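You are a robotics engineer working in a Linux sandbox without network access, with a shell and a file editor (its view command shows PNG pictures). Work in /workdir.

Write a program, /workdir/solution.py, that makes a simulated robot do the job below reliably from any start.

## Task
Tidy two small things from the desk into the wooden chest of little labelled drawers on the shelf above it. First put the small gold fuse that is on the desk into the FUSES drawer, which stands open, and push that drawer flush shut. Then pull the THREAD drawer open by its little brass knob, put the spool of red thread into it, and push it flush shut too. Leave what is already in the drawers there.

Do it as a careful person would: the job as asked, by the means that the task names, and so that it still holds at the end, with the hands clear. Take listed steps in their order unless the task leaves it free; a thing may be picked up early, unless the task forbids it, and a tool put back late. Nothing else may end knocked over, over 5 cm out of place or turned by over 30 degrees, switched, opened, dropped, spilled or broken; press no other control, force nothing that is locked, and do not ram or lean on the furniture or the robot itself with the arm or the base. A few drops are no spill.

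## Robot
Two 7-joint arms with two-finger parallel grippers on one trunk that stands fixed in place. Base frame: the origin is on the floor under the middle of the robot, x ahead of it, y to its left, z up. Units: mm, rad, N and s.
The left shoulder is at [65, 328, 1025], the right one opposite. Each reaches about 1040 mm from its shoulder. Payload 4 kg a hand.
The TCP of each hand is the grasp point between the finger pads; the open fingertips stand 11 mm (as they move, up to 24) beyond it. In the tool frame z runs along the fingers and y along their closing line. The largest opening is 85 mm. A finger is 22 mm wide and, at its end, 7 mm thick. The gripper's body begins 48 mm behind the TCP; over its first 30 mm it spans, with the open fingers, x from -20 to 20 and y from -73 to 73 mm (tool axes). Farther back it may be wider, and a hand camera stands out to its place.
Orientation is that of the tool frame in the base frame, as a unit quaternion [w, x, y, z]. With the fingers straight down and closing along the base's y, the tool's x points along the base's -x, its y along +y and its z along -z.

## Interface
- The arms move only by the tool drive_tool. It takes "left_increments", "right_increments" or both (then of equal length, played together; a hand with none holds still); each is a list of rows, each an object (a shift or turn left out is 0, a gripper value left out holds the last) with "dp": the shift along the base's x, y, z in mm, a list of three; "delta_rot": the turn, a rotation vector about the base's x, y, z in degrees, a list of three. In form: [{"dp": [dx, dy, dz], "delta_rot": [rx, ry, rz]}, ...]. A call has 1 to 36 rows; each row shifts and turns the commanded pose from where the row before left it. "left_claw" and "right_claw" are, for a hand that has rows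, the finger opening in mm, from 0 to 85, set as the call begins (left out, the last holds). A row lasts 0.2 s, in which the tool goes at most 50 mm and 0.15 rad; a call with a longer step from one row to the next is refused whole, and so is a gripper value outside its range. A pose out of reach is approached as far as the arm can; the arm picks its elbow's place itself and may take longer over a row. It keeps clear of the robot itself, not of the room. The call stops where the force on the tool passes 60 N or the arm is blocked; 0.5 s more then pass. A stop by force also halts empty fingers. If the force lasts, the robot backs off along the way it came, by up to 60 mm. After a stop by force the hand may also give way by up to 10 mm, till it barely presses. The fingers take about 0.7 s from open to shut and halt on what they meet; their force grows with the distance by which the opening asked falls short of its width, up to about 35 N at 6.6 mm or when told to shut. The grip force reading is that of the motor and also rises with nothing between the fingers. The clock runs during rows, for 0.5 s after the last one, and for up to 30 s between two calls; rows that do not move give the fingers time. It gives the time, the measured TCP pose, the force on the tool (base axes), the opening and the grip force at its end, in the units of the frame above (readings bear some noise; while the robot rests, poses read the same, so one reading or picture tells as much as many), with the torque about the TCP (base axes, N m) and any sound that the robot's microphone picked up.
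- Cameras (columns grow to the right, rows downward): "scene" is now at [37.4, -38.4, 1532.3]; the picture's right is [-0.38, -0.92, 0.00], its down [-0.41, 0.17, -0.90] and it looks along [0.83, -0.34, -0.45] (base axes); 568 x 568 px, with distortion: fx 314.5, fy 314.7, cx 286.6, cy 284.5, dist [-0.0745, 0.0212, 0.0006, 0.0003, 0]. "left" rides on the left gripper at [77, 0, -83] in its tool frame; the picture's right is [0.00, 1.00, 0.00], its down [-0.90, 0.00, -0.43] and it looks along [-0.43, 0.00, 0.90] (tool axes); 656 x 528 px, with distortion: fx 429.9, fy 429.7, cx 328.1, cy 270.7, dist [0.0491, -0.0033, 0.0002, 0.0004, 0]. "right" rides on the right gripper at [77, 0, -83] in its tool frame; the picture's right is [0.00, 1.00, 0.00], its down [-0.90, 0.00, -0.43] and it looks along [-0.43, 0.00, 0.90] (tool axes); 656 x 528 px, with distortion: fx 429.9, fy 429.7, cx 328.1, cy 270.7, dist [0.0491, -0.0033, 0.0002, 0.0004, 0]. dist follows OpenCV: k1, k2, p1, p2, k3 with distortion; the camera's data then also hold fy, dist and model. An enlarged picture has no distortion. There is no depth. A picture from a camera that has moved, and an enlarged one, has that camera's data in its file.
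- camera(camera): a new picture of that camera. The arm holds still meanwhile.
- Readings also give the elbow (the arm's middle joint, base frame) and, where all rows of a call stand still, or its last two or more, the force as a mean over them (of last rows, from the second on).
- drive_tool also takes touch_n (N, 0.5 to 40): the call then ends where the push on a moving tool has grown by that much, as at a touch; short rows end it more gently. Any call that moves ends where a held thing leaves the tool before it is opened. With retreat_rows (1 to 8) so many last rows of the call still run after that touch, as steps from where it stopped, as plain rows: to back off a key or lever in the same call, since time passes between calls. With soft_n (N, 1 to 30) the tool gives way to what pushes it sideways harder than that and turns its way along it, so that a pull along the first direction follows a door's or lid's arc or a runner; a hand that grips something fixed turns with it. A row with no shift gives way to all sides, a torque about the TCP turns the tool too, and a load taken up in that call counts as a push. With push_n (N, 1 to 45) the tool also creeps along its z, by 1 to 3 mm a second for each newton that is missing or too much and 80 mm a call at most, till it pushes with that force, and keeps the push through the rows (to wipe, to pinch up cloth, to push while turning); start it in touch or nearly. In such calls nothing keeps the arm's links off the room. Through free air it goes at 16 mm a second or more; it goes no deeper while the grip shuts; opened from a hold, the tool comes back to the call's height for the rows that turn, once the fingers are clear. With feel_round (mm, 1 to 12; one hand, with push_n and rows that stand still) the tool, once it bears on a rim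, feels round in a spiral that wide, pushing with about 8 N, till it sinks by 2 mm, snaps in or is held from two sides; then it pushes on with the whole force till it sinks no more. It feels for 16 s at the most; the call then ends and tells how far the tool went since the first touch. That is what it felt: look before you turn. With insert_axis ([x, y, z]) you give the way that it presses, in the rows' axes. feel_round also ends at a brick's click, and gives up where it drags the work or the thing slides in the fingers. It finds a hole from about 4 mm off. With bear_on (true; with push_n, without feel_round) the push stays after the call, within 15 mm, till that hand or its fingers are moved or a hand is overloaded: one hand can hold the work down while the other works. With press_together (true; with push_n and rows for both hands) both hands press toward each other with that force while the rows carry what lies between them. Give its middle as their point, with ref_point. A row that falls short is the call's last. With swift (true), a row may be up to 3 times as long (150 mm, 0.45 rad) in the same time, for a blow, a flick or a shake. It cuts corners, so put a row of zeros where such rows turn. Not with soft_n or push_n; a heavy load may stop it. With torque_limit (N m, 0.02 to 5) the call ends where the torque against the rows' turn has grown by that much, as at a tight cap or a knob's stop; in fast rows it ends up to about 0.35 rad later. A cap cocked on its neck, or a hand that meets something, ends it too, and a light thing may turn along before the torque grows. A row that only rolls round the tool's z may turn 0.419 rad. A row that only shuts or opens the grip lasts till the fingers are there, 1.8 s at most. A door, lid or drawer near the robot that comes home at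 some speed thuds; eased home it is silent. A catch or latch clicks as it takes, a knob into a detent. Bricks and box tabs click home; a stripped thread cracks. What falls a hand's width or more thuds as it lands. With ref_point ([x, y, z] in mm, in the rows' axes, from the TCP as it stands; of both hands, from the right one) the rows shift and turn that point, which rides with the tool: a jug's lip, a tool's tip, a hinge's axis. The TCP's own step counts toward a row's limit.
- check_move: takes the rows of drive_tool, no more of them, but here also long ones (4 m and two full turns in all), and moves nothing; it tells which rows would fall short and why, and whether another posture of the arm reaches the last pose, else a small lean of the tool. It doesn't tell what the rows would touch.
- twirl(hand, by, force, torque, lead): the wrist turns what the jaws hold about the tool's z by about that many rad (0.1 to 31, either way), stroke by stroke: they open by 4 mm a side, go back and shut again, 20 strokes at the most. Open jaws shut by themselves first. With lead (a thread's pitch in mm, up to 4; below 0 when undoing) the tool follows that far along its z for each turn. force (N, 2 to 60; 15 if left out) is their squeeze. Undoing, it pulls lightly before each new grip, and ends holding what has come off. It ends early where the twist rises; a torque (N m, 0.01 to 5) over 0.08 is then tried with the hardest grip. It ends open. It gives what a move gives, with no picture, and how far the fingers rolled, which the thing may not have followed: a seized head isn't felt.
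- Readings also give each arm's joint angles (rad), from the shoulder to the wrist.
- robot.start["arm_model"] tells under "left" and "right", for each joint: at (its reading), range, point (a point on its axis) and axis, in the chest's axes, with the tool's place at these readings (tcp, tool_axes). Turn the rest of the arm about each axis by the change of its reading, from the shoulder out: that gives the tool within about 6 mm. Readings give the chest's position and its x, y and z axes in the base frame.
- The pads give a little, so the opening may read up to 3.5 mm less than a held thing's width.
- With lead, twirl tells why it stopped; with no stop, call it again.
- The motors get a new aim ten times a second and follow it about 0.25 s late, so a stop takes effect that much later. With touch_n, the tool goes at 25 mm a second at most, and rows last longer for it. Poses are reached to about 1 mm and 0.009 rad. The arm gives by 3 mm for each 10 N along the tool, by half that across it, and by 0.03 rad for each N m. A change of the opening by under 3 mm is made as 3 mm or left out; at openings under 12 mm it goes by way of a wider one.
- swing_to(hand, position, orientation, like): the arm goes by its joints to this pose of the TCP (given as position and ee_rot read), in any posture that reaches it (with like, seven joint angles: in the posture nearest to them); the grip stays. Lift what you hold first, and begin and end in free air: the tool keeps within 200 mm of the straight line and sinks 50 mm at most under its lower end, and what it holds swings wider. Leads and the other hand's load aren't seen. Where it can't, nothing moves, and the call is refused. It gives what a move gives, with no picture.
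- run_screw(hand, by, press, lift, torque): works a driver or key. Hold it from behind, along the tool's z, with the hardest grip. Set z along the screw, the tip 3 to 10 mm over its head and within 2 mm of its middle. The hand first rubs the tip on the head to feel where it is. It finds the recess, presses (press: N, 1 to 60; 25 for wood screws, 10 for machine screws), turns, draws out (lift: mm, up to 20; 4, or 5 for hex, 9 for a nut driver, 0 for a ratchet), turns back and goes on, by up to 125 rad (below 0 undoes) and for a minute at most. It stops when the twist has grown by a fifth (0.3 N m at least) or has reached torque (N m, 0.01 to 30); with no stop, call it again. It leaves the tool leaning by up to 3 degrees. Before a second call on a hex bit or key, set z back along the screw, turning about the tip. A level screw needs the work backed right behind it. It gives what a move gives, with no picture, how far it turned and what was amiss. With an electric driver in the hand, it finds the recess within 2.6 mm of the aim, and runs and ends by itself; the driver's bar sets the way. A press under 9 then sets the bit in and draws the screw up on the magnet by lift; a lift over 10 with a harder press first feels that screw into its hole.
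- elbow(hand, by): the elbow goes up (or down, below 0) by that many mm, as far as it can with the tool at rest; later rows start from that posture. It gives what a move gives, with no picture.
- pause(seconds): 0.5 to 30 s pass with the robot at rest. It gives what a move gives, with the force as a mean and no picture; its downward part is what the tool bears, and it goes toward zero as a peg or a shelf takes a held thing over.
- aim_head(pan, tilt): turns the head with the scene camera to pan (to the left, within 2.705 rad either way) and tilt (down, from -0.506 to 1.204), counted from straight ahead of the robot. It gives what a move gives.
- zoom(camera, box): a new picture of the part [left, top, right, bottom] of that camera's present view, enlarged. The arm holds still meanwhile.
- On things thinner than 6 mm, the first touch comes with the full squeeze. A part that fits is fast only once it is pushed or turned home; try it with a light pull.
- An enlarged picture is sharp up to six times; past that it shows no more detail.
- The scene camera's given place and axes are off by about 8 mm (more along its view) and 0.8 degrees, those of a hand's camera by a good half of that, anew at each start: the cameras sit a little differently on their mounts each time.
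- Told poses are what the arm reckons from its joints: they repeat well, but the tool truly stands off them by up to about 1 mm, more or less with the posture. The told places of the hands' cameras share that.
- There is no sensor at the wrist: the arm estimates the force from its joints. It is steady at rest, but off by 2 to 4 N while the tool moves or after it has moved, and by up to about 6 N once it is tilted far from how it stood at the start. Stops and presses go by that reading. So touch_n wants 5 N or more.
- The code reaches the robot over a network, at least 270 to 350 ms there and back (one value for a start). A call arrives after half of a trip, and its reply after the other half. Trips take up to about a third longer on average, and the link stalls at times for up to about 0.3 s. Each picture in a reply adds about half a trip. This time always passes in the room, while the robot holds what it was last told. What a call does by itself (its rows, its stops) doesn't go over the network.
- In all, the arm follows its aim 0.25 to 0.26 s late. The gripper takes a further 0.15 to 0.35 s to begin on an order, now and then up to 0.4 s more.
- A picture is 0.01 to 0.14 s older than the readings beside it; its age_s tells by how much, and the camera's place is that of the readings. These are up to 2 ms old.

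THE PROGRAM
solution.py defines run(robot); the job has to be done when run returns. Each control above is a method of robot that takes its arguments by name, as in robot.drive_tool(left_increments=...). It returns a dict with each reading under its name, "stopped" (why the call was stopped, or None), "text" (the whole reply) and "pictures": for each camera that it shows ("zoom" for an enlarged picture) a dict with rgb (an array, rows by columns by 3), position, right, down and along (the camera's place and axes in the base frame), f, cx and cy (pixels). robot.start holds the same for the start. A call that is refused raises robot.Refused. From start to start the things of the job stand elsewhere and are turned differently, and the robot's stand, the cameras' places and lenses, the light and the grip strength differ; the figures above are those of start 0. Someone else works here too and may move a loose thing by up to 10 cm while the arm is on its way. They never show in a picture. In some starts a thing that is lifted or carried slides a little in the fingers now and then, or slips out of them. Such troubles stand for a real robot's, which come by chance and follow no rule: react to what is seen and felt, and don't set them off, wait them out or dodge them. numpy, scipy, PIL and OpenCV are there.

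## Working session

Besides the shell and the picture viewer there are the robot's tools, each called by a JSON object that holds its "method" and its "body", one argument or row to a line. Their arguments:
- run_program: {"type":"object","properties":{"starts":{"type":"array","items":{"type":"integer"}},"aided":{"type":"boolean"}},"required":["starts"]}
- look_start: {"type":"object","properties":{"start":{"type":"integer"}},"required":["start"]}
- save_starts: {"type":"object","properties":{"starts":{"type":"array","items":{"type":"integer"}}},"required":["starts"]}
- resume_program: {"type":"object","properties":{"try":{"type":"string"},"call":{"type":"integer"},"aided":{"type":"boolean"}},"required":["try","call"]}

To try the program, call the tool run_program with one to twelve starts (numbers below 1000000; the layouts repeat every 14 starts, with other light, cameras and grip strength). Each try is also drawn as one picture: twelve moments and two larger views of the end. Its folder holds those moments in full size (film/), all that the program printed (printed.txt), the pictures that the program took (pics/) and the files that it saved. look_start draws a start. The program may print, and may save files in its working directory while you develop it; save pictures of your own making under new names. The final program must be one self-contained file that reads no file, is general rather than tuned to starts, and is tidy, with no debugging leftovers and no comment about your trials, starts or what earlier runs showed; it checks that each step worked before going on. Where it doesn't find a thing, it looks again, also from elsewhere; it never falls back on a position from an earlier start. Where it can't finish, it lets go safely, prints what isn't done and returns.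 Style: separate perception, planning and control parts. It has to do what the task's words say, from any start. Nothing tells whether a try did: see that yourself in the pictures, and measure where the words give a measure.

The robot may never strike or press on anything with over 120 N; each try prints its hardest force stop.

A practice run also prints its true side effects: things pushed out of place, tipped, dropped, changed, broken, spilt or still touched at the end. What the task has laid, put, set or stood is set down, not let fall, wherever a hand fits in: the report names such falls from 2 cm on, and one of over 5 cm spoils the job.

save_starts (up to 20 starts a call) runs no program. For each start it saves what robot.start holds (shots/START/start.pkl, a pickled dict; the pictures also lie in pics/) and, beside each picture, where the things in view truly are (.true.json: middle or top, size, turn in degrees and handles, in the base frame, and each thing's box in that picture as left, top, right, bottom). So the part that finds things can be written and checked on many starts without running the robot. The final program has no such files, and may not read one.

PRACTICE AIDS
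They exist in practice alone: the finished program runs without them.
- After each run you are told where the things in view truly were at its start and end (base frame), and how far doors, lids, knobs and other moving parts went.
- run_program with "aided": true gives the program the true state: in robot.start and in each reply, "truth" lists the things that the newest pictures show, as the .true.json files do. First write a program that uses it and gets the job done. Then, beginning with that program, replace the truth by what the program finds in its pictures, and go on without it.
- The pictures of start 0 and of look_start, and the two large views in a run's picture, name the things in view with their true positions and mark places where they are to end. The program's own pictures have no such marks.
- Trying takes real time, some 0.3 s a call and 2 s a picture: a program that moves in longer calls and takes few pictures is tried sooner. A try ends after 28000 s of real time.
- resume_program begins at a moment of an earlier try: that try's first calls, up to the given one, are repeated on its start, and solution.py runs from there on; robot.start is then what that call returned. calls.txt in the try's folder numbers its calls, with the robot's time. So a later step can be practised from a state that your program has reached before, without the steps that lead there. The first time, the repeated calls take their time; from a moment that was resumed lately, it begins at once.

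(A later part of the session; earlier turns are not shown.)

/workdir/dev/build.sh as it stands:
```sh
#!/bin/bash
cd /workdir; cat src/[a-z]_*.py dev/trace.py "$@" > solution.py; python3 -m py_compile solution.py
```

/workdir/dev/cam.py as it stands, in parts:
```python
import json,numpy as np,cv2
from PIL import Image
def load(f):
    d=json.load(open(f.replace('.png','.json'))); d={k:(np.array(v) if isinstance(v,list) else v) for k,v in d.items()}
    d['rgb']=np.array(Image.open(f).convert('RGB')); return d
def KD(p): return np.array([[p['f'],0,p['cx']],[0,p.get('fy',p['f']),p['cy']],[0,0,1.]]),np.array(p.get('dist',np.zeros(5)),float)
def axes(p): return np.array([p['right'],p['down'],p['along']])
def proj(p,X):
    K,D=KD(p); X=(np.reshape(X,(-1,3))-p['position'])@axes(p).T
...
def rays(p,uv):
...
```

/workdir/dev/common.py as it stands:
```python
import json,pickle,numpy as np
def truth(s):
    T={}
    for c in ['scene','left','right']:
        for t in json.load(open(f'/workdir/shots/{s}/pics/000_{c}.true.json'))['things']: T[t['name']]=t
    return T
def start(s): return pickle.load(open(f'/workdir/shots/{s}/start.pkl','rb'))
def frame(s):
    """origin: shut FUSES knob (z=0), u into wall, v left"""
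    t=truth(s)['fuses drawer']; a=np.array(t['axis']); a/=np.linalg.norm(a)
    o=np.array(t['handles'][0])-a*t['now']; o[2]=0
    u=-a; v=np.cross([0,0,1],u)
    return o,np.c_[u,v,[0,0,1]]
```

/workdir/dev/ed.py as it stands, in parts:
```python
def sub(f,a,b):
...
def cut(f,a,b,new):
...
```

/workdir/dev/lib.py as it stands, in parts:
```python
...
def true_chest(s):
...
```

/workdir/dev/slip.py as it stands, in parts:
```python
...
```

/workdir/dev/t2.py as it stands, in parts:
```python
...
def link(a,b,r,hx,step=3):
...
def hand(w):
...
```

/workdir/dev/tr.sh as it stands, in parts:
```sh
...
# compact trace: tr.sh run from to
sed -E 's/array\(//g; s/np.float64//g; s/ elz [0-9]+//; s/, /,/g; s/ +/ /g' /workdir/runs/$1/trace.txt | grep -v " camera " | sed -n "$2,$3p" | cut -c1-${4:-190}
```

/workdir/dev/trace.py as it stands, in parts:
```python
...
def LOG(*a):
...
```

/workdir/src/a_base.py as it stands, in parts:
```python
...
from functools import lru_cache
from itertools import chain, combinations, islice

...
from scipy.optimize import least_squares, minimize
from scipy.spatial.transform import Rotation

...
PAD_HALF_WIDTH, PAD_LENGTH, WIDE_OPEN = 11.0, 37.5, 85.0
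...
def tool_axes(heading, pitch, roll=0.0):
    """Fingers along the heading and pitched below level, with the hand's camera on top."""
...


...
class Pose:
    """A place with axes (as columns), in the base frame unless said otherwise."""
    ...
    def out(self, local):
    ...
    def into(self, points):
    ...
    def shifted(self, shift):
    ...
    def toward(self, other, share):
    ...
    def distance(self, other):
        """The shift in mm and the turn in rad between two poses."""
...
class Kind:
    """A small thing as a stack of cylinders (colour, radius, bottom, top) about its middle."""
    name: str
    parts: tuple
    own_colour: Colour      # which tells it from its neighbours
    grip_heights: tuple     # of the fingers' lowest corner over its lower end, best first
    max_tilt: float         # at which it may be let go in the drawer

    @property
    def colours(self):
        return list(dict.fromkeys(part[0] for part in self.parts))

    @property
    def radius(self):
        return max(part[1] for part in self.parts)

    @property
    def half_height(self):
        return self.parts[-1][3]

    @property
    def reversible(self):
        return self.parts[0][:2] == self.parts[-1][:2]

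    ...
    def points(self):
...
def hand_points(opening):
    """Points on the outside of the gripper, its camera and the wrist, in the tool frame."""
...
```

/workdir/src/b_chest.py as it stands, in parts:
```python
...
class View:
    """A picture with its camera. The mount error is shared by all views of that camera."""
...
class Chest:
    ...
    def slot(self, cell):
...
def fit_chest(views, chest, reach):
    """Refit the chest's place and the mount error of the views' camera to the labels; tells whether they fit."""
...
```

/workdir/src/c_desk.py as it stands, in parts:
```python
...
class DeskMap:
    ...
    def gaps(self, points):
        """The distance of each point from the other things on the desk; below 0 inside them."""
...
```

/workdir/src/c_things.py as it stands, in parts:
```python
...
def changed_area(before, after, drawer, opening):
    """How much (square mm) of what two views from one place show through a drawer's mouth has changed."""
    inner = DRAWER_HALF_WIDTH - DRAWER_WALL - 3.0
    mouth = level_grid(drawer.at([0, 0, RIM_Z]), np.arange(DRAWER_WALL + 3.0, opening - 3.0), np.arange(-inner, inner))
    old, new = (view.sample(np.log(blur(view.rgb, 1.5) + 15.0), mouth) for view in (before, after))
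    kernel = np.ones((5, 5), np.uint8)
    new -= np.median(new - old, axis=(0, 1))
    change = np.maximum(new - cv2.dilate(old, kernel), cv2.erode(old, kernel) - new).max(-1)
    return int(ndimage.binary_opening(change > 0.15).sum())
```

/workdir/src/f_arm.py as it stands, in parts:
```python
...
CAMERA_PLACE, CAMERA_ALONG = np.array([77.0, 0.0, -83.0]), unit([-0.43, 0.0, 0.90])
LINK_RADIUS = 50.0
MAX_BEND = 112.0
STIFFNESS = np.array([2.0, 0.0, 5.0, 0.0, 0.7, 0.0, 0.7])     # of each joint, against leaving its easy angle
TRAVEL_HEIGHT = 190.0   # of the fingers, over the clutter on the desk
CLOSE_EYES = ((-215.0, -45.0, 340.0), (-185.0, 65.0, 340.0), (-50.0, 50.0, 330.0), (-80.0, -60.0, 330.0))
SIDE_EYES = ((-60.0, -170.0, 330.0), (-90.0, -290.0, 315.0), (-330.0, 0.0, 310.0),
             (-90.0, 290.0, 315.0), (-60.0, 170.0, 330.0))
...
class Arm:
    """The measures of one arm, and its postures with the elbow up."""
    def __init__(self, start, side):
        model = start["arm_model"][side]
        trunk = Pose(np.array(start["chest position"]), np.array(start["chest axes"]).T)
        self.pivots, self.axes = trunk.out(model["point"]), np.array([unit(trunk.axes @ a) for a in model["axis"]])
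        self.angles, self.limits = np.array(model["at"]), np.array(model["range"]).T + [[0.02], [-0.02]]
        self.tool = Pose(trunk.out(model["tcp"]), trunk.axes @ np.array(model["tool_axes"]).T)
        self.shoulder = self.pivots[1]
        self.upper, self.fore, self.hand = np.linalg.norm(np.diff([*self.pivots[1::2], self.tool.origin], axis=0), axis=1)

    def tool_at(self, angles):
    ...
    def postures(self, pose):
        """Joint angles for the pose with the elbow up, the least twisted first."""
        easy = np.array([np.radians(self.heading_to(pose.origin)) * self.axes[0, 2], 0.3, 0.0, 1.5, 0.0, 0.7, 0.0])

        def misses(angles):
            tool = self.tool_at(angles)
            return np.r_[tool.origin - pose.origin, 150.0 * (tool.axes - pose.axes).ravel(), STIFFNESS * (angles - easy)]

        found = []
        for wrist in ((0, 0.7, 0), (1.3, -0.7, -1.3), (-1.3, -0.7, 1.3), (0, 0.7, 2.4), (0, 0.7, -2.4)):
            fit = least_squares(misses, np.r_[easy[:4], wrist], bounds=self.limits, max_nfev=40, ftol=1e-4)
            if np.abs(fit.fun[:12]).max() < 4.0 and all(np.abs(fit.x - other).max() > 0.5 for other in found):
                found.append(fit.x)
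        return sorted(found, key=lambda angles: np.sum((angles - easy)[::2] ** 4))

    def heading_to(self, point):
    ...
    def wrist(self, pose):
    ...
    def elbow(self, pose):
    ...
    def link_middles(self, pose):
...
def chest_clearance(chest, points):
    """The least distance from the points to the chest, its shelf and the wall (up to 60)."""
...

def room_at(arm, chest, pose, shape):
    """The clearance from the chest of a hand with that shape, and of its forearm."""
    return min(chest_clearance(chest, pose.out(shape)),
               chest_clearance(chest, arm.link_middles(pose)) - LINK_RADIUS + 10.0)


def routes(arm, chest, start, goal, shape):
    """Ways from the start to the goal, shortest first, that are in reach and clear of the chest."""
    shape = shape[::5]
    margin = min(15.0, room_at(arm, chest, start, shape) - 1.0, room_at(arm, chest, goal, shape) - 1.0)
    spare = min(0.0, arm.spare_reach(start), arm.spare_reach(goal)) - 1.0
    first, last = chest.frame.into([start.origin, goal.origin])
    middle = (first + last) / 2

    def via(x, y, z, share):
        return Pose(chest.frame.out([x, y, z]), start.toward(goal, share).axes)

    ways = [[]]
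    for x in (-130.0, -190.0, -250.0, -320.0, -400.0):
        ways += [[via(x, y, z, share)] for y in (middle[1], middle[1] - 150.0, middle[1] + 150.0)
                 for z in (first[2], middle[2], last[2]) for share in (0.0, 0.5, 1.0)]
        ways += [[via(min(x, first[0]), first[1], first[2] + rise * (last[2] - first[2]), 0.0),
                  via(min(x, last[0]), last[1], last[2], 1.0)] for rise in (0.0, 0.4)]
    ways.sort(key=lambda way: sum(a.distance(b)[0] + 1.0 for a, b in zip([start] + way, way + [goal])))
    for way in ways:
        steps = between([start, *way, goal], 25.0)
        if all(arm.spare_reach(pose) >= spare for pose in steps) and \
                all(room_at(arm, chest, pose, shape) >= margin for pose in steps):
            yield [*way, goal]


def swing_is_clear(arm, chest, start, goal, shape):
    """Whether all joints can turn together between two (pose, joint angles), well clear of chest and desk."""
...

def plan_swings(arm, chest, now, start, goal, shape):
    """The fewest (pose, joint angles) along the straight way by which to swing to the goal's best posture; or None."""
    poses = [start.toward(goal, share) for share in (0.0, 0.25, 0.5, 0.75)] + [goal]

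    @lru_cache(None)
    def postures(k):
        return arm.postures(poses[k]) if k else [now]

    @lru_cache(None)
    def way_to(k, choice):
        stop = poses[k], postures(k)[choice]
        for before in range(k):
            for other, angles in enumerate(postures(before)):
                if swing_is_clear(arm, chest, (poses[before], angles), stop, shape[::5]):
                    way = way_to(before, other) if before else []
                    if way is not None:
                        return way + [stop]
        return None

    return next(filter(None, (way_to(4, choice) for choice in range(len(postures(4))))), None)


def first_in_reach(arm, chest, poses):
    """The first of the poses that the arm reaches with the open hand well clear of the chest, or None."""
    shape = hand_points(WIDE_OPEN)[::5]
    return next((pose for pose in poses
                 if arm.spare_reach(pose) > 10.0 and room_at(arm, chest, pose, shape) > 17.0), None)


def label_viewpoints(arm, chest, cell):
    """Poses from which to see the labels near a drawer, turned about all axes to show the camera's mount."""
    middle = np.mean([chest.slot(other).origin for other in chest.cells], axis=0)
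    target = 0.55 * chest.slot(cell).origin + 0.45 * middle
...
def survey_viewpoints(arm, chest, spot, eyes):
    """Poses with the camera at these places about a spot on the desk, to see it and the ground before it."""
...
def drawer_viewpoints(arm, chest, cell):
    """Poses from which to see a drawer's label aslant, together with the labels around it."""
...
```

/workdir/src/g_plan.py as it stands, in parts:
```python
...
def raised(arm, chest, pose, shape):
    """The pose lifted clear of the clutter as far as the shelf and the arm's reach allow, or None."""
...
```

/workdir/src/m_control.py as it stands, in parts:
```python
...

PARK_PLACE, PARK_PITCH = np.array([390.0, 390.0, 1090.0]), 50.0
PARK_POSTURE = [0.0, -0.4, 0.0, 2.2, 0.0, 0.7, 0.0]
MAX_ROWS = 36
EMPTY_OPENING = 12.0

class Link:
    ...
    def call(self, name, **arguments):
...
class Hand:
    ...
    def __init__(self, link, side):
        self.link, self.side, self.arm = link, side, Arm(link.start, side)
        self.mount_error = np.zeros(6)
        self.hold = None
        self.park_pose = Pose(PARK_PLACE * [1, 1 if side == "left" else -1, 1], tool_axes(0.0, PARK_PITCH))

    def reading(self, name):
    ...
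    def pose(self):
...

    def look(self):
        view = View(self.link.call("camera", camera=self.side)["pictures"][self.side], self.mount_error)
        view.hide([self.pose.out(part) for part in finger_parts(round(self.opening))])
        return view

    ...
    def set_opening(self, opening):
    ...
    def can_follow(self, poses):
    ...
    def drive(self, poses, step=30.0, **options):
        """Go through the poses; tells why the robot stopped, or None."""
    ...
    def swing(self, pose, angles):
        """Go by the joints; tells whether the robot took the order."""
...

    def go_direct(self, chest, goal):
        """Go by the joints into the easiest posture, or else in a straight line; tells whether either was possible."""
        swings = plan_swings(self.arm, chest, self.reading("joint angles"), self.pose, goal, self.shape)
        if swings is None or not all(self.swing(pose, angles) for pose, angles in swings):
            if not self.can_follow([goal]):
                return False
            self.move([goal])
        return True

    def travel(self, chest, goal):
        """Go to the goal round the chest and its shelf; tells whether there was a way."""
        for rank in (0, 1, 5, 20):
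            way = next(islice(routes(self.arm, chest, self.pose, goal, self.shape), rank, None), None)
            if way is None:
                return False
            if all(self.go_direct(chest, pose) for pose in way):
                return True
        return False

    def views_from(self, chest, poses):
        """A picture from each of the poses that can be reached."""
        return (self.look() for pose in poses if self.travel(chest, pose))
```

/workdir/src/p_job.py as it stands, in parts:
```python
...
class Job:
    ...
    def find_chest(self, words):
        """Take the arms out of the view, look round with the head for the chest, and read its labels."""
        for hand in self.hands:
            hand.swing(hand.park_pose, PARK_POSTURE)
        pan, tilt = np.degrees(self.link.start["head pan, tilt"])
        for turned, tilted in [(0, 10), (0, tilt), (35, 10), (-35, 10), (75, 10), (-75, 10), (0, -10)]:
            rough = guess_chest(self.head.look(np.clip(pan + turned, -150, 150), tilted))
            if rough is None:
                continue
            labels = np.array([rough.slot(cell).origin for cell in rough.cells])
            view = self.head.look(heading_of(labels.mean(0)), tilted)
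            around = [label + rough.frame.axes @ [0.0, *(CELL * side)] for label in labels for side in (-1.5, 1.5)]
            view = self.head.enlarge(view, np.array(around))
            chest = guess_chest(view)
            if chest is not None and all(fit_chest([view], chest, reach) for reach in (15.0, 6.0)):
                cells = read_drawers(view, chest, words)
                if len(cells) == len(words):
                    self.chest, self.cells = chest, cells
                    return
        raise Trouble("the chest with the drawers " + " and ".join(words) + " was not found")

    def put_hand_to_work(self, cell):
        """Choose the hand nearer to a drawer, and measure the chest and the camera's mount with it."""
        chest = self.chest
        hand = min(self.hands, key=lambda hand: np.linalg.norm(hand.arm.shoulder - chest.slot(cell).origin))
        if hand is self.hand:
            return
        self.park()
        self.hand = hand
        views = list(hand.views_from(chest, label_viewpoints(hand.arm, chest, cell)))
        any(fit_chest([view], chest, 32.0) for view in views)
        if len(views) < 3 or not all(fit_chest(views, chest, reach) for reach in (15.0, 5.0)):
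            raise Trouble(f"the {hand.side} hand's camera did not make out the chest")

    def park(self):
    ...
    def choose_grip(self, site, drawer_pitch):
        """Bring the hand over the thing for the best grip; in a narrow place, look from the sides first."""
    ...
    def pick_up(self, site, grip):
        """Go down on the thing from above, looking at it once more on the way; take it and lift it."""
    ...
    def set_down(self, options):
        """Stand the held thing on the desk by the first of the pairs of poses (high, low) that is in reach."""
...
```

```bash
cd /workdir && python3 - <<'EOF'
import pickle,numpy as np
s=pickle.load(open('shots/0/start.pkl','rb'))
for k in ('left','right'): print(np.round(s['arm_model'][k]['range'],2).tolist())
import sys; sys.path.insert(0,'dev')
from lib import *
a=Arm(s,'right'); print(a.upper,a.fore,a.hand,a.shoulder)
for q in ([0,0,0,1.9,0,.15,0],[0,-.3,0,2.0,0,.15,0],[0,-.4,0,2.2,0,.7,0],[0,-.2,0,2.1,0,.1,0],[0,-.5,0,2.3,0,.1,0]):
    p=a.tool_at(np.array(q,float)); print(q,p.origin,np.degrees(np.arcsin(-p.axes[2,2])),a.wrist(p),a.elbow(p))
EOF
grep -n "" runs/016_start40/trace.txt | grep -vE " camera |# find" | awk -F: '$1>8 && $1<30' | sed -E 's/^[0-9]+://; s/ elz [0-9]+//; s/, /,/g; s/ +/ /g' | cut -c1-150; echo ...;  grep -vE " camera |# find" runs/016_start40/trace.txt | awk '$1>=143 && $1<=166' | sed -E 's/ elz [0-9]+//; s/, /,/g; s/ +/ /g' | cut -c1-150
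```

```text
[[-3.05, 3.05], [-2.2, 2.2], [-3.05, 3.05], [0.03, 2.53], [-3.05, 3.05], [-2.04, 2.04], [-3.05, 3.05]]
[[-3.05, 3.05], [-2.2, 2.2], [-3.05, 3.05], [0.03, 2.53], [-3.05, 3.05], [-2.04, 2.04], [-3.05, 3.05]]
420.7523974976258 314.45180870842523 309.5029886770078 [  64.8 -327.8 1024.9]
[0, 0, 0, 1.9, 0, 0.15, 0] [ 632.12 -328.71 1201.36] 27.448163382851995 [ 357.46 -328.73 1344.02] [  59.87 -327.78 1445.62]
[0, -0.3, 0, 2.0, 0, 0.15, 0] [ 544.92 -328.72 1301.1 ] 15.988900977364132 [ 247.38 -328.74 1386.35] [ -64.65 -327.13 1425.24]
[0, -0.4, 0, 2.2, 0, 0.7, 0] [ 387.56 -328.73 1093.07] 53.23163878852861 [ 202.29 -328.75 1341.  ] [-104.47 -326.63 1410.1 ]
[0, -0.2, 0, 2.1, 0, 0.1, 0] [ 555.33 -328.71 1206.87] 24.583346094782215 [ 273.88 -328.74 1335.63] [ -24.07 -327.4  1436.16]
[0, -0.5, 0, 2.3, 0, 0.1, 0] [ 457.32 -328.72 1222.69] 18.853715089580287 [ 164.42 -328.75 1322.71] [-142.5  -325.82 1391.03]
10 swing l 0 t 36.6 [716.3,364.1,1416.1] F [-0.4,-0.8,-0.2] op 85.2 q [-0.4,0.2,0.0,1.3,1.7,-0.9,-1.1] dq 1.65 off 0.01 dt 6.3
12 swing l 0 t 42.1 [737.4,365.5,1457.9] F [-0.9,-1.0,-1.2] op 85.2 q [-0.3,0.3,0.1,0.9,2.2,-0.9,-2.3] dq 1.25 off 0.05 dt 5.5
14 swing l 0 t 46.3 [741.2,428.8,1395.7] F [0.1,-1.4,-0.6] op 85.2 q [-0.5,0.4,0.0,1.3,1.5,-1.0,-2.2] dq 0.73 off 0.01 dt 4.2
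16 check_move left hand would fall short: row 1 (row 1: joint 7 at its end (1 is at the shoulder); short by 43.0 mm and 0.227 rad; another posture of 
17 swing l 0 t 49.1 [740.9,429.3,1395.7] F [0.4,-1.3,-0.7] op 85.2 q [-0.5,0.4,0.0,1.3,1.5,-1.0,-2.2] dq 0.01 off 0.01 dt 2.8
18 check_move left hand would fall short: row 1 (row 1: joint 7 at its end (1 is at the shoulder); short by 43.0 mm and 0.227 rad; another posture of 
19 check_move left hand would fall short: row 1 (row 1: joint 7 at its end (1 is at the shoulder); short by 4.0 mm and 0.035 rad; another posture of t
20 swing l 0 t 52.6 [712.4,429.2,1428.6] F [0.3,1.0,-1.5] op 85.2 q [-0.5,0.3,0.0,1.3,1.6,-1.0,-2.3] dq 0.09 off 0.00 dt 3.5
21 check_move left hand would fall short: row 1 (row 1: joint 7 at its end (1 is at the shoulder); short by 20.0 mm and 0.14 rad; another posture of t
22 swing l 0 t 56.0 [713.4,386.6,1425.8] F [0.7,-0.9,-1.0] op 85.2 q [-0.3,0.1,0.0,1.4,1.6,-0.6,-2.2] dq 0.44 off 0.03 dt 3.4
23 swing l 0 t 64.7 [713.9,344.8,1422.4] F [0.1,-0.7,-0.1] op 85.2 q [-0.1,0.1,-0.1,1.5,-0.9,0.1,0.3] dq 2.68 off 0.18 dt 8.7
24 swing l 0 t 68.7 [715.7,260.0,1415.5] F [-0.1,-1.9,0.4] op 85.2 q [0.4,0.3,-0.1,1.3,-1.7,-0.9,1.1] dq 1.01 off 0.05 dt 4.0
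26 swing l 0 t 74.1 [736.2,257.6,1458.0] F [0.2,-1.2,-1.4] op 85.2 q [0.3,0.3,-0.1,0.9,-2.2,-0.9,2.3] dq 1.23 off 0.05 dt 5.4
28 swing l 0 t 78.1 [739.8,195.2,1395.3] F [0.1,-0.1,-2.2] op 85.2 q [0.6,0.4,-0.0,1.2,-1.5,-1.0,2.2] dq 0.68 off 0.02 dt 4.0
...
143 drive l 1 {'left_claw': 0.0} t 367.2 [494.2,382.0,796.5] F [-0.4,-1.7,0.0] op 22.1 q [0.5,0.9,-0.0,2.2,-1.5,-1.0,-0.0] 
144 drive l 16 t 371.3 [494.6,382.0,988.1] F [0.3,-2.2,-0.2] op 22.1 q [0.5,0.4,-0.0,2.2,-1.8,-1.1,0.7] 
145 swing l 0 t 379.9 [715.3,251.0,1356.9] F [-0.6,0.4,-1.5] op 22.1 q [0.1,0.2,-0.1,1.2,-2.8,-0.7,2.8] dq 2.16 off 0.09 dt 8.6
147 drive l 10 t 383.1 [858.4,249.8,1356.6] F [-0.3,-0.8,-1.5] op 22.1 q [0.0,0.6,-0.5,0.5,-2.5,-0.9,2.8] 
148 drive l 34 {'touch_n': 7.0} t 390.9 [858.2,251.0,1307.4] F [1.7,-1.4,0.2] op 22.1 q [-0.0,0.6,-0.5,0.8,-2.5,-0.8,2.7] 
149 drive l 1 {'left_claw': 27.0} t 392.4 [858.3,250.2,1307.2] F [0.5,-1.5,1.1] op 27.1 q [-0.0,0.6,-0.5,0.8,-2.5,-0.8,2.7] 
150 drive l 5 t 394.2 [858.3,251.1,1355.5] F [0.8,0.0,-0.4] op 27.1 q [0.0,0.6,-0.5,0.5,-2.5,-0.9,2.8] 
151 drive l 10 t 397.0 [715.6,251.2,1358.1] F [2.3,-1.3,0.0] op 27.1 q [-0.2,0.2,-0.5,1.2,-2.6,-0.7,2.7] 
152 drive l 1 {'left_claw': 85.0} t 398.9 [715.3,251.3,1358.3] F [1.1,-2.3,-1.7] op 85.2 q [-0.2,0.2,-0.5,1.2,-2.6,-0.7,2.7] 
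153 check_move left hand would fall short: row 1 (row 1: joint 7 at its end (1 is at the shoulder); short by 8.0 mm and 0.035 rad; another posture of 
154 swing l 0 t 402.2 [715.6,251.5,1358.2] F [0.3,0.1,-0.5] op 85.2 q [0.1,0.2,-0.1,1.2,-2.8,-0.7,2.8] dq 0.45 off 0.08 dt 3.3
155 check_move left hand would fall short: row 1 (row 1: joint 7 at its end (1 is at the shoulder); short by 5.0 mm and 0.017 rad; another posture of 
156 swing l 0 t 404.8 [737.2,264.0,1358.5] F [0.6,-1.2,-0.8] op 85.2 q [0.1,0.2,-0.1,1.1,-2.9,-0.7,2.9] dq 0.08 off 0.09 dt 2.6
157 check_move left hand would fall short: row 1 (row 1: joint 7 at its end (1 is at the shoulder); short by 8.0 mm and 0.052 rad; another posture of 
159 drive l 4 t 409.3 [736.1,270.4,1331.2] F [-0.8,-0.1,-1.4] op 85.2 q [-0.7,0.8,-1.7,1.0,-2.2,-1.0,3.1] 
160 check_move left hand would fall short: row 1 (row 1: joint 7 at its end (1 is at the shoulder); short by 22.0 mm and 0.0 rad; another posture of t
162 drive l 6 t 413.4 [806.9,224.9,1328.5] F [0.0,-0.6,-1.9] op 85.2 q [0.0,0.7,-1.0,0.7,-1.7,-1.3,2.3] 
164 drive l 1 {'left_claw': 0.0} t 416.0 [806.8,225.0,1328.7] F [0.0,-0.4,-1.8] op 0.0 q [0.0,0.7,-1.0,0.7,-1.7,-1.3,2.3] 
166 drive l 5 t 418.9 [735.8,243.6,1262.6] F [0.8,0.0,-0.7] op 0.0 q [-0.5,0.4,-1.1,1.8,-0.9,-0.7,1.1] 
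```

View /workdir/runs/016_start38/film.png

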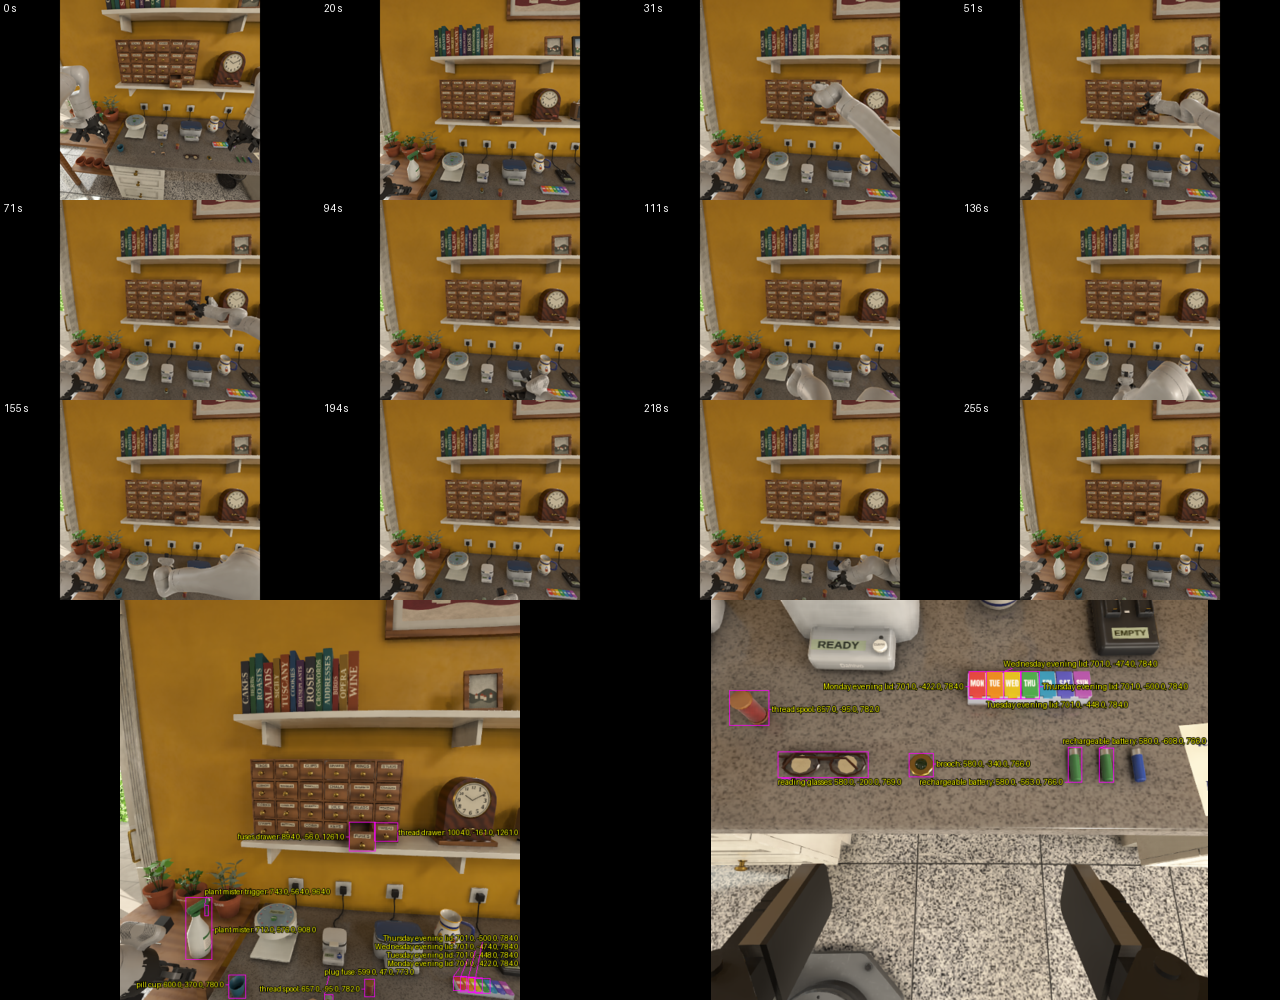

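```bash
cd /workdir && cp -r src /tmp/src_v1 && cat > /tmp/e1.py <<'EOF'
import sys; sys.path.insert(0,'/workdir/dev')
from ed import *
sub('a_base.py','from itertools import chain, combinations, islice','from itertools import chain, combinations, islice, takewhile')
sub('a_base.py','from scipy.spatial.transform import Rotation','from scipy.spatial.distance import cdist\nfrom scipy.spatial.transform import Rotation')
sub('f_arm.py','LINK_RADIUS = 50.0\n','LINK_RADIUS, IDLE_ARM_RADIUS = 50.0, 90.0\n')
sub('f_arm.py','''TRAVEL_HEIGHT = 190.0''','''EASY_BENDS, PARK_BENDS, STRAIGHT_WRIST = (0.3, 1.5, 0.7), (-0.3, 2.15, 0.7), (-0.25, 2.1, 0.1)
TRAVEL_HEIGHT = 190.0''')
sub('f_arm.py','''        self.upper, self.fore, self.hand = np.linalg.norm(np.diff([*self.pivots[1::2], self.tool.origin], axis=0), axis=1)
''','''        links = np.diff([*self.pivots[1::2], self.tool.origin], axis=0)
        self.upper, self.fore, self.hand = np.linalg.norm(links, axis=1)
        self.idle_arm = None    # points along the middle of the other arm

    def untwisted(self, heading, bends):
        """Joint angles with the whole arm in one upright plane, and shoulder, elbow and wrist bent by so much."""
        shoulder, elbow, wrist = bends
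        return np.array([np.radians(heading) * self.axes[0, 2], shoulder, 0.0, elbow, 0.0, wrist, 0.0])
''')
sub('f_arm.py','''        """Joint angles for the pose with the elbow up, the least twisted first."""
        easy = np.array([np.radians(self.heading_to(pose.origin)) * self.axes[0, 2], 0.3, 0.0, 1.5, 0.0, 0.7, 0.0])
''','''        """Joint angles for the pose with the elbow up, the least twisted first."""
        easy = self.untwisted(self.heading_to(pose.origin), EASY_BENDS)
''')
sub('f_arm.py','''            return np.r_[tool.origin - pose.origin, 150.0 * (tool.axes - pose.axes).ravel(), STIFFNESS * (angles - easy)]
''','''            return np.r_[tool.origin - pose.origin, 150.0 * (tool.axes - pose.axes).ravel(),
                         STIFFNESS * (angles - easy)]
''')
cut('f_arm.py','def room_at(','def routes(','''def room_at(arm, chest, pose, shape):
    """The clearance of a hand with that shape, and of its forearm, from the chest and from the idle arm."""
    def clearance(points):
        return min(chest_clearance(chest, points), cdist(points, arm.idle_arm).min() - IDLE_ARM_RADIUS)

    return min(clearance(pose.out(shape)), clearance(arm.link_middles(pose)) - LINK_RADIUS + 10.0)


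def way_length(poses):
    return sum(start.distance(end)[0] + 1.0 for start, end in zip(poses, poses[1:]))


''')
sub('f_arm.py','''    ways.sort(key=lambda way: sum(a.distance(b)[0] + 1.0 for a, b in zip([start] + way, way + [goal])))
    for way in ways:
''','''    for way in sorted(ways, key=lambda way: way_length([start, *way, goal])):
''')
cut('f_arm.py','def plan_swings(','def first_in_reach(','''def plan_swings(arm, chest, now, start, goal, shape):
    """Stops (pose, joint angles) by which to swing to the goal and arrive little twisted; none if there is no way.

    The wrist may turn over on the straight way, or else before the shoulder with the hand in line with the forearm.
    """
    unwound = arm.untwisted(arm.heading_to((start.origin + goal.origin) / 2), STRAIGHT_WRIST)
    poses = [start.toward(goal, share) for share in (0.0, 0.25, 0.5, 0.75)] + [arm.tool_at(unwound), goal]

    @lru_cache(None)
    def postures(k):
        return {0: [now], 4: [unwound]}.get(k) or arm.postures(poses[k])

    @lru_cache(None)
    def way_to(k, choice):
        stop = poses[k], postures(k)[choice]
        for before in range(k):
            for other, angles in enumerate(postures(before)):
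                if swing_is_clear(arm, chest, (poses[before], angles), stop, shape[::5]):
                    way = way_to(before, other) if before else []
                    if way is not None:
                        return way + [stop]
        return None

    def cost(way):
        return np.abs(way[-1][1][2::2]).max() + 0.1 * len(way) + way_length([start] + [pose for pose, _ in way]) / 800

    if postures(5) and len(way_to(5, 0) or []) == 1:
        return way_to(5, 0)
    return min(filter(None, (way_to(5, choice) for choice in range(len(postures(5))))), key=cost, default=[])


''')
sub('m_control.py','''PARK_PLACE, PARK_PITCH = np.array([390.0, 390.0, 1090.0]), 50.0
PARK_POSTURE = [0.0, -0.4, 0.0, 2.2, 0.0, 0.7, 0.0]
MAX_ROWS = 36
''','''PARK_HEADING = 32.0     # outward
MAX_ROWS = 36
BUMP = 14.0
''')
sub('m_control.py','''        self.park_pose = Pose(PARK_PLACE * [1, 1 if side == "left" else -1, 1], tool_axes(0.0, PARK_PITCH))
''','''        self.park_posture = self.arm.untwisted(PARK_HEADING * np.sign(self.arm.shoulder[1]), PARK_BENDS)
        self.park_pose = self.arm.tool_at(self.park_posture)
''')
sub('m_control.py','''    def look(self):
        view = View(self.link.call("camera", camera=self.side)''','''    @property
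    def middle_line(self):
        """Points from the fingers along the hand and the forearm to the elbow."""
        wrist = self.arm.wrist(self.pose)
        return np.vstack([np.linspace(self.pose.origin, wrist, 7), np.linspace(wrist, self.reading("elbow"), 7)])

    def look(self):
        view = View(self.link.call("camera", camera=self.side)''')
cut('m_control.py','    def go_direct(','    def views_from(','''    def go_direct(self, chest, goal):
        """Go by the joints, or else in a straight line and back again if that is barred; tells whether it got there."""
        start = self.pose
        swings = plan_swings(self.arm, chest, self.reading("joint angles"), start, goal, self.shape)
        made = list(takewhile(lambda stop: self.swing(*stop), swings))
        if made:
            return len(made) == len(swings)
        if not self.can_follow([goal]):
            return False
        if self.drive([goal], touch_n=BUMP):
            self.drive([start])
        return self.pose.distance(goal)[0] < 4.0 and self.pose.distance(goal)[1] < 0.04

    def travel(self, chest, goal):
        """Go to the goal round the chest, its shelf and the idle arm; tells whether there was a way."""
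        for rank in (0, 0, 1, 5, 20):
            way = next(islice(routes(self.arm, chest, self.pose, goal, self.shape), rank, None), None)
            if way is None:
                return False
            if all(self.go_direct(chest, pose) for pose in way):
                return True
        return False

''')
sub('p_job.py','hand.swing(hand.park_pose, PARK_POSTURE)','hand.swing(hand.park_pose, hand.park_posture)')
sub('p_job.py','''        hand = min(self.hands, key=lambda hand: np.linalg.norm(hand.arm.shoulder - chest.slot(cell).origin))
        if hand is self.hand:
            return
        self.park()
        self.hand = hand
''','''        hand, idle = sorted(self.hands, key=lambda hand: np.linalg.norm(hand.arm.shoulder - chest.slot(cell).origin))
        if hand is self.hand:
            return
        self.park()
        self.hand, hand.arm.idle_arm = hand, idle.middle_line
''')
sub('p_job.py','''        any(fit_chest([view], chest, 32.0) for view in views)
''','''        for view in views:
            if fit_chest([view], chest, 32.0):
                break
''')
sub('c_things.py','''    """How much (square mm) of what two views from one place show through a drawer's mouth has changed."""
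''','''    """How much (square mm) of what two views show through a drawer's mouth has changed; 0 unless from one place."""
    if before.told.distance(after.told)[0] > 6.0:
        return 0
''')
EOF
python3 /tmp/e1.py && cat > dev/t12.py <<'EOF'
from lib import *
import time
s=pickle.load(open('/workdir/shots/10/start.pkl','rb'))
a=Arm(s,'right'); b=Arm(s,'left'); c=true_chest(10)
pp=b.untwisted(32,PARK_BENDS); P=b.tool_at(pp); print(pp,P.origin,b.wrist(P),b.elbow(P))
a.idle_arm=np.vstack([np.linspace(P.origin,b.wrist(P),7),np.linspace(b.wrist(P),b.elbow(P),7)])
print(a.tool_at(a.untwisted(0,STRAIGHT_WRIST)).origin)
shape=hand_points(85)
poses=label_viewpoints(a,c,(0,0))+survey_viewpoints(a,c,np.array([597,47,760.]),CLOSE_EYES+SIDE_EYES)+drawer_viewpoints(a,c,(0,0))[:1]
q=a.untwisted(-32,PARK_BENDS); p=a.tool_at(q)
for g in poses:
    t=time.time(); way=next(routes(a,c,p,g,shape),None)
    for v in way:
        w=plan_swings(a,c,q,p,v,shape)
        print(v.origin.round(),round(room_at(a,c,v,shape)),[(x.origin.round().tolist(),y.round(1).tolist()) for x,y in w[:-1]],w and w[-1][1].round(1),round(time.time()-t,2))
        p=v
        if w: q=w[-1][1]
        else: q=a.postures(v)[0]
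EOF
cd dev && python3 t12.py
```

```text
[-0.56 -0.3   0.    2.15  0.    0.7   0.  ] [ 357.83  514.4  1083.22] [ 211.44  422.96 1340.12] [ -47.04  267.19 1428.5 ]
[ 545.39 -328.45 1231.13]
[ 752.  -19. 1443.] 20 [] [ 0.6  0.4  0.   0.8  0.7  0.6 -0.6] 0.13
[ 735.   31. 1410.] 20 [] [ 0.9  0.7  0.   0.5  1.3  1.2 -1.8] 0.51
[ 736.   66. 1390.] 20 [] [ 0.8  0.6 -0.   0.9  1.5  0.9 -0.8] 0.13
[ 748.   14. 1442.] 20 [] [ 0.6  0.5 -0.   0.7  0.6  0.8  0. ] 0.1
[ 754.  -71. 1410.] 20 [] [ 0.2  0.3  0.   1.2  1.8 -0.5 -1.2] 0.11
[ 775.  -69. 1452.] 20 [([759.0, -70.0, 1420.0], [0.2, 0.3, -0.0, 1.1, -1.0, 0.5, 1.5])] [ 0.2  0.4 -0.   0.7 -0.4  0.7  0.4] 0.24
[ 791. -130. 1390.] 20 [] [ 0.   0.4  0.   1.2 -1.7  0.6  1. ] 0.12
[400. -62. 987.] 20 [] [ 0.8  0.  -0.   2.3  1.1  0.3 -1.4] 0.13
[412.  55. 987.] 20 [([403.0, -33.0, 987.0], [0.9, 0.1, -0.0, 2.2, -1.9, -0.4, 1.4])] [ 1.2  0.4 -0.1  2.  -1.9 -0.8  1.1] 0.21
[529.  79. 977.] 20 [([441.0, 61.0, 985.0], [1.1, 0.4, -0.1, 1.9, -1.9, -0.7, 1.2])] [ 1.4  0.6  0.7  1.7  0.2  0.5 -0.9] 0.54
[533. -37. 977.] 20 [] [ 0.6  0.3  0.   2.   0.5  0.2 -0.6] 0.11
[ 587. -137.  977.] 20 [([547.0, -62.0, 977.0], [0.5, 0.3, -0.0, 2.0, -0.3, 0.1, 0.3])] [-0.4  0.5 -0.7  1.9 -0.2  0.3  0.8] 0.28
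[ 614. -222.  968.] 20 [([594.0, -158.0, 975.0], [0.0, 0.4, 0.0, 1.9, 1.9, -0.6, -1.3])] [-0.3  0.7  0.1  1.8  1.8 -1.1 -0.8] 0.52
[ 529. -130.  963.] 20 [] [ 0.1  0.3  0.   2.3  1.1 -0.5 -0.7] 0.12
[325. -38. 957.] 20 [] [ 1.2  0.1 -0.1  2.4 -1.9 -0.6  1.1] 0.21
[441. 295. 963.] 20 [] [ 1.3  1.  -0.1  0.8 -2.2 -1.3  1.4] 0.67
[484. 192. 977.] 20 [] [ 1.2  0.8 -0.1  1.1 -2.3 -1.2  1.5] 0.73
[ 745.  -90. 1384.] 20 [([680.0, -20.0, 1282.0], [0.6, 0.3, -0.0, 1.4, -2.1, -0.6, 2.0])] [ 0.4  0.3  0.   1.2  0.4  0.3 -0.4] 0.48
```

```bash
cd /workdir && cat > dev/moved.py <<'EOF'
_MOVED = set(); _sv = Job.locate
def _loc(self, kind, focus, seen):
    site = _sv(self, kind, focus, seen)
    if site is not None and kind.name not in _MOVED:
        _MOVED.add(kind.name); r = np.random.default_rng(int(self.link.start["pictures"]["scene"]["f"] * 1000) + len(_MOVED))
        grip = self.choose_grip(site, 60.0); self.pick_up(site, grip); opts = []
        for _ in range(60):
            a = r.uniform(0, 6.3); d = r.uniform(25, 100) * np.array([np.cos(a), np.sin(a), 0]); low = self.last_grip.pose.shifted(d)
            if site.desk.gaps(low.out(np.vstack([hand_points(grip.opening), grip.hold.points()]))).min() > 5 and self.chest.frame.into(low.origin)[0] > -370:
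                high = raised(self.hand.arm, self.chest, low, hand_points(grip.opening))
                if high is not None: opts.append((high, low))
        LOG("## FAKE move", kind.name, site.thing.origin, self.set_down(opts))
        self.hand.set_opening(WIDE_OPEN)
    return site
Job.locate = _loc
EOF
cat > dev/aside.py <<'EOF'
_ASIDE = set(); _pg = plan_grips; _pu = Job.pick_up
def plan_grips(arm, chest, desk, kind, *a):
    return (g for g in _pg(arm, chest, desk, kind, *a) if kind.name in _ASIDE or not g.for_drawer)
def _pu2(self, site, grip):
    _pu(self, site, grip); _ASIDE.add(site.kind.name)
Job.pick_up = _pu2
EOF
dev/build.sh dev/slip.py
```

```text
(no output)
```

{"method": "run_program", "body": {
  "starts": [38,44,50],
  "aided": true
}}

```text
start 38: the program ran to its end; ended at 882 s after 306 calls; force stops 0; side effects: hearing aid was pushed out of place; picture: runs/017_start38/film.png
truly, at the start (base frame, mm): plug fuse middle [671.0, 37.0, 774.0], turned -146.0 degrees; fuses drawer middle [894.0, -56.0, 1261.0], slid to 110.0 (shut 0.0, open 115.0); thread drawer middle [1004.0, -161.0, 1261.0], slid to 0.0 (shut 0.0, open 115.0); thread spool middle [657.0, -95.0, 782.0], turned 131.0 degrees; pill cup middle [600.0, 370.0, 780.0], turned -90.0 degrees; brooch middle [580.0, -340.0, 766.0], turned -90.0 degrees; reading glasses middle [580.0, -200.0, 769.0], turned -90.0 degrees
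truly, at the end (base frame, mm): plug fuse middle [998.0, -60.0, 1252.0], turned 61.0 degrees; fuses drawer middle [1004.0, -56.0, 1261.0], slid to -0.0 (shut 0.0, open 115.0); thread drawer middle [1004.0, -161.0, 1261.0], slid to -0.0 (shut 0.0, open 115.0); thread spool middle [981.0, -173.0, 1261.0], turned -166.0 degrees; rechargeable battery middle [580.0, -563.0, 766.0], turned -90.0 degrees; rechargeable battery middle [580.0, -608.0, 766.0], turned -90.0 degrees; plant mister middle [712.0, 576.0, 908.0], turned 70.0 degrees; plant mister trigger middle [743.0, 564.0, 964.0], turned to -0.0 degrees (shut 0.0, open 24.0); rechargeable battery middle [580.0, -653.0, 766.0], turned -90.0 degrees; pill cup middle [600.0, 370.0, 780.0], turned -90.0 degrees; brooch middle [580.0, -340.0, 766.0], turned -90.0 degrees
truly, parts that move: fuses drawer slides from 0 (shut) to 115 (open) mm: 110 at the start, -0 to 110.1 on the way, -0 at the end; thread drawer slides from 0 (shut) to 115 (open) mm: 0 at the start, 0 to 109.8 on the way, -0 at the end; plant mister trigger turns from 0 (shut) to 24 (open) degrees: -0 at the start, -0 to -0 on the way, -0 at the end; magnets drawer slides from 0 (shut) to 115 (open) mm: 0 at the start, 0 to 0 on the way, 0 at the end; chalk drawer slides from 0 (shut) to 115 (open) mm: 0 at the start, 0 to 0 on the way, 0 at the end; rings drawer slides from 0 (shut) to 115 (open) mm: 0 at the start, 0 to 0 on the way, 0 at the end; spares drawer slides from 0 (shut) to 115 (open) mm: 0 at the start, 0 to 0 on the way, 0 at the end; beads drawer slides from 0 (shut) to 115 (open) mm: 0 at the start, 0 to 0 on the way, 0 at the end
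Trying again: the fuse slipped from the fingers.
Trying again: the fuse slipped from the fingers.
Trying again: the spool slipped from the fingers.
Trying again: the spool slipped from the fingers.
The fuse and the spool are in their drawers, and both drawers are shut.

start 44: the program ran to its end; ended at 798 s after 287 calls; force stops 0; side effects: kept fuses on the floor; picture: runs/017_start44/film.png
truly, at the start (base frame, mm): plug fuse middle [652.0, -239.0, 774.0], turned 13.0 degrees; fuses drawer middle [663.0, -672.0, 1261.0], slid to 110.0 (shut 0.0, open 115.0); thread spool middle [602.0, -600.0, 782.0], turned -162.0 degrees; right hearing aid middle [507.0, -406.0, 765.0], turned -135.0 degrees; left hearing aid middle [563.0, -350.0, 765.0], turned -135.0 degrees; reading glasses middle [339.0, -552.0, 769.0], turned -135.0 degrees
truly, at the end (base frame, mm): fuses drawer middle [663.0, -672.0, 1261.0], slid to 110.0 (shut 0.0, open 115.0); thread drawer middle [667.0, -824.0, 1261.0], slid to 0.0 (shut 0.0, open 115.0); thread spool middle [602.0, -600.0, 782.0], turned -162.0 degrees; reading glasses middle [339.0, -552.0, 769.0], turned -135.0 degrees; ultrasonic cleaner lid middle [508.0, -762.0, 862.0], turned to -0.0 degrees (shut 0.0, open 105.0); ultrasonic cleaner clean key middle [412.0, -731.0, 793.0], slid to -0.0 (shut 0.0, open 4.0); brooch middle [240.0, -651.0, 766.0], turned -135.0 degrees; right hearing aid middle [507.0, -406.0, 765.0], turned -135.0 degrees; hearing aid dryer dry key middle [621.0, -529.0, 791.0], slid to -0.0 (shut 0.0, open 4.0); ultrasonic cleaner middle [490.0, -744.0, 807.0], turned -135.0 degrees; left hearing aid middle [563.0, -350.0, 765.0], turned -135.0 degrees; Monday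 evening lid middle [268.0, -794.0, 784.0], turned to -0.0 degrees (shut 0.0, open 125.0); hearing aid dryer lid middle [689.0, -562.0, 821.0], turned to -0.0 degrees (shut 0.0, open 105.0); Tuesday evening lid middle [250.0, -812.0, 784.0], turned to -0.0 degrees (shut 0.0, open 125.0); hearing aid dryer middle [674.0, -546.0, 787.0], turned -135.0 degrees
truly, parts that move: fuses drawer slides from 0 (shut) to 115 (open) mm: 110 at the start, 110 to 110 on the way, 110 at the end; ultrasonic cleaner lid turns from 0 (shut) to 105 (open) degrees: -0 at the start, -0 to -0 on the way, -0 at the end; ultrasonic cleaner clean key slides from 0 (shut) to 4 (open) mm: -0 at the start, -0 to -0 on the way, -0 at the end; hearing aid dryer dry key slides from 0 (shut) to 4 (open) mm: -0 at the start, -0 to -0 on the way, -0 at the end; hearing aid dryer lid turns from 0 (shut) to 105 (open) degrees: -0 at the start, -0 to -0 on the way, -0 at the end; thread drawer slides from 0 (shut) to 115 (open) mm: 0 at the start, 0 to 0 on the way, 0 at the end; Monday evening lid turns from 0 (shut) to 125 (open) degrees: -0 at the start, -0 to -0 on the way, -0 at the end; Tuesday evening lid turns from 0 (shut) to 125 (open) degrees: -0 at the start, -0 to -0 on the way, -0 at the end
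Trying again: the fuse slipped from the fingers.
Trying again: the fuse slipped from the fingers.
Stopped: the fuse was not found on the desk. Not done: put the fuse into the FUSES drawer; push the FUSES drawer shut; pull the THREAD drawer open and put the spool into it; push the THREAD drawer shut.

start 50: the program ran to its end; ended at 862 s after 306 calls; force stops 0; side effects: none; picture: runs/017_start50/film.png
truly, at the start (base frame, mm): plug fuse middle [872.0, 242.0, 774.0], turned 72.0 degrees; fuses drawer middle [894.0, 44.0, 1261.0], slid to 110.0 (shut 0.0, open 115.0); thread drawer middle [1004.0, -61.0, 1261.0], slid to 0.0 (shut 0.0, open 115.0); thread spool middle [558.0, 60.0, 782.0], turned -124.0 degrees; brooch middle [580.0, -240.0, 766.0], turned -90.0 degrees; rechargeable battery middle [580.0, -463.0, 766.0], turned -90.0 degrees; pill cup middle [600.0, 470.0, 780.0], turned -90.0 degrees
truly, at the end (base frame, mm): fuses drawer middle [1004.0, 44.0, 1261.0], slid to 0.0 (shut 0.0, open 115.0); thread drawer middle [1004.0, -61.0, 1261.0], slid to -0.0 (shut 0.0, open 115.0); rechargeable battery middle [580.0, -508.0, 766.0], turned -90.0 degrees; rechargeable battery middle [580.0, -553.0, 766.0], turned -90.0 degrees; rechargeable battery middle [580.0, -463.0, 766.0], turned -90.0 degrees; pill cup middle [600.0, 470.0, 780.0], turned -90.0 degrees; shopping list middle [580.0, -680.0, 761.0], its own corners [[506.0, -636.0, 760.0], [515.0, -736.0, 761.0], [654.0, -724.0, 760.0], [645.0, -624.0, 760.0]], 100% lying open; plant mister trigger middle [743.0, 664.0, 964.0], turned to -0.0 degrees (shut 0.0, open 24.0); plant mister middle [712.0, 676.0, 908.0], turned 70.0 degrees
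truly, parts that move: fuses drawer slides from 0 (shut) to 115 (open) mm: 110 at the start, -0 to 110.5 on the way, 0 at the end; thread drawer slides from 0 (shut) to 115 (open) mm: 0 at the start, 0 to 108.3 on the way, -0 at the end; plant mister trigger turns from 0 (shut) to 24 (open) degrees: -0 at the start, -0 to -0 on the way, -0 at the end; chalk drawer slides from 0 (shut) to 115 (open) mm: 0 at the start, 0 to 0 on the way, 0 at the end; spares drawer slides from 0 (shut) to 115 (open) mm: 0 at the start, 0 to 0 on the way, 0 at the end; magnets drawer slides from 0 (shut) to 115 (open) mm: 0 at the start, 0 to 0 on the way, 0 at the end; dice drawer slides from 0 (shut) to 115 (open) mm: 0 at the start, 0 to 0 on the way, 0 at the end; thimbles drawer slides from 0 (shut) to 115 (open) mm: 0 at the start, 0 to 0 on the way, 0 at the end
Trying again: the fuse slipped from the fingers.
Trying again: the fuse slipped from the fingers.
Trying again: the spool slipped from the fingers.
Trying again: the spool slipped from the fingers.
The fuse and the spool are in their drawers, and both drawers are shut.
```

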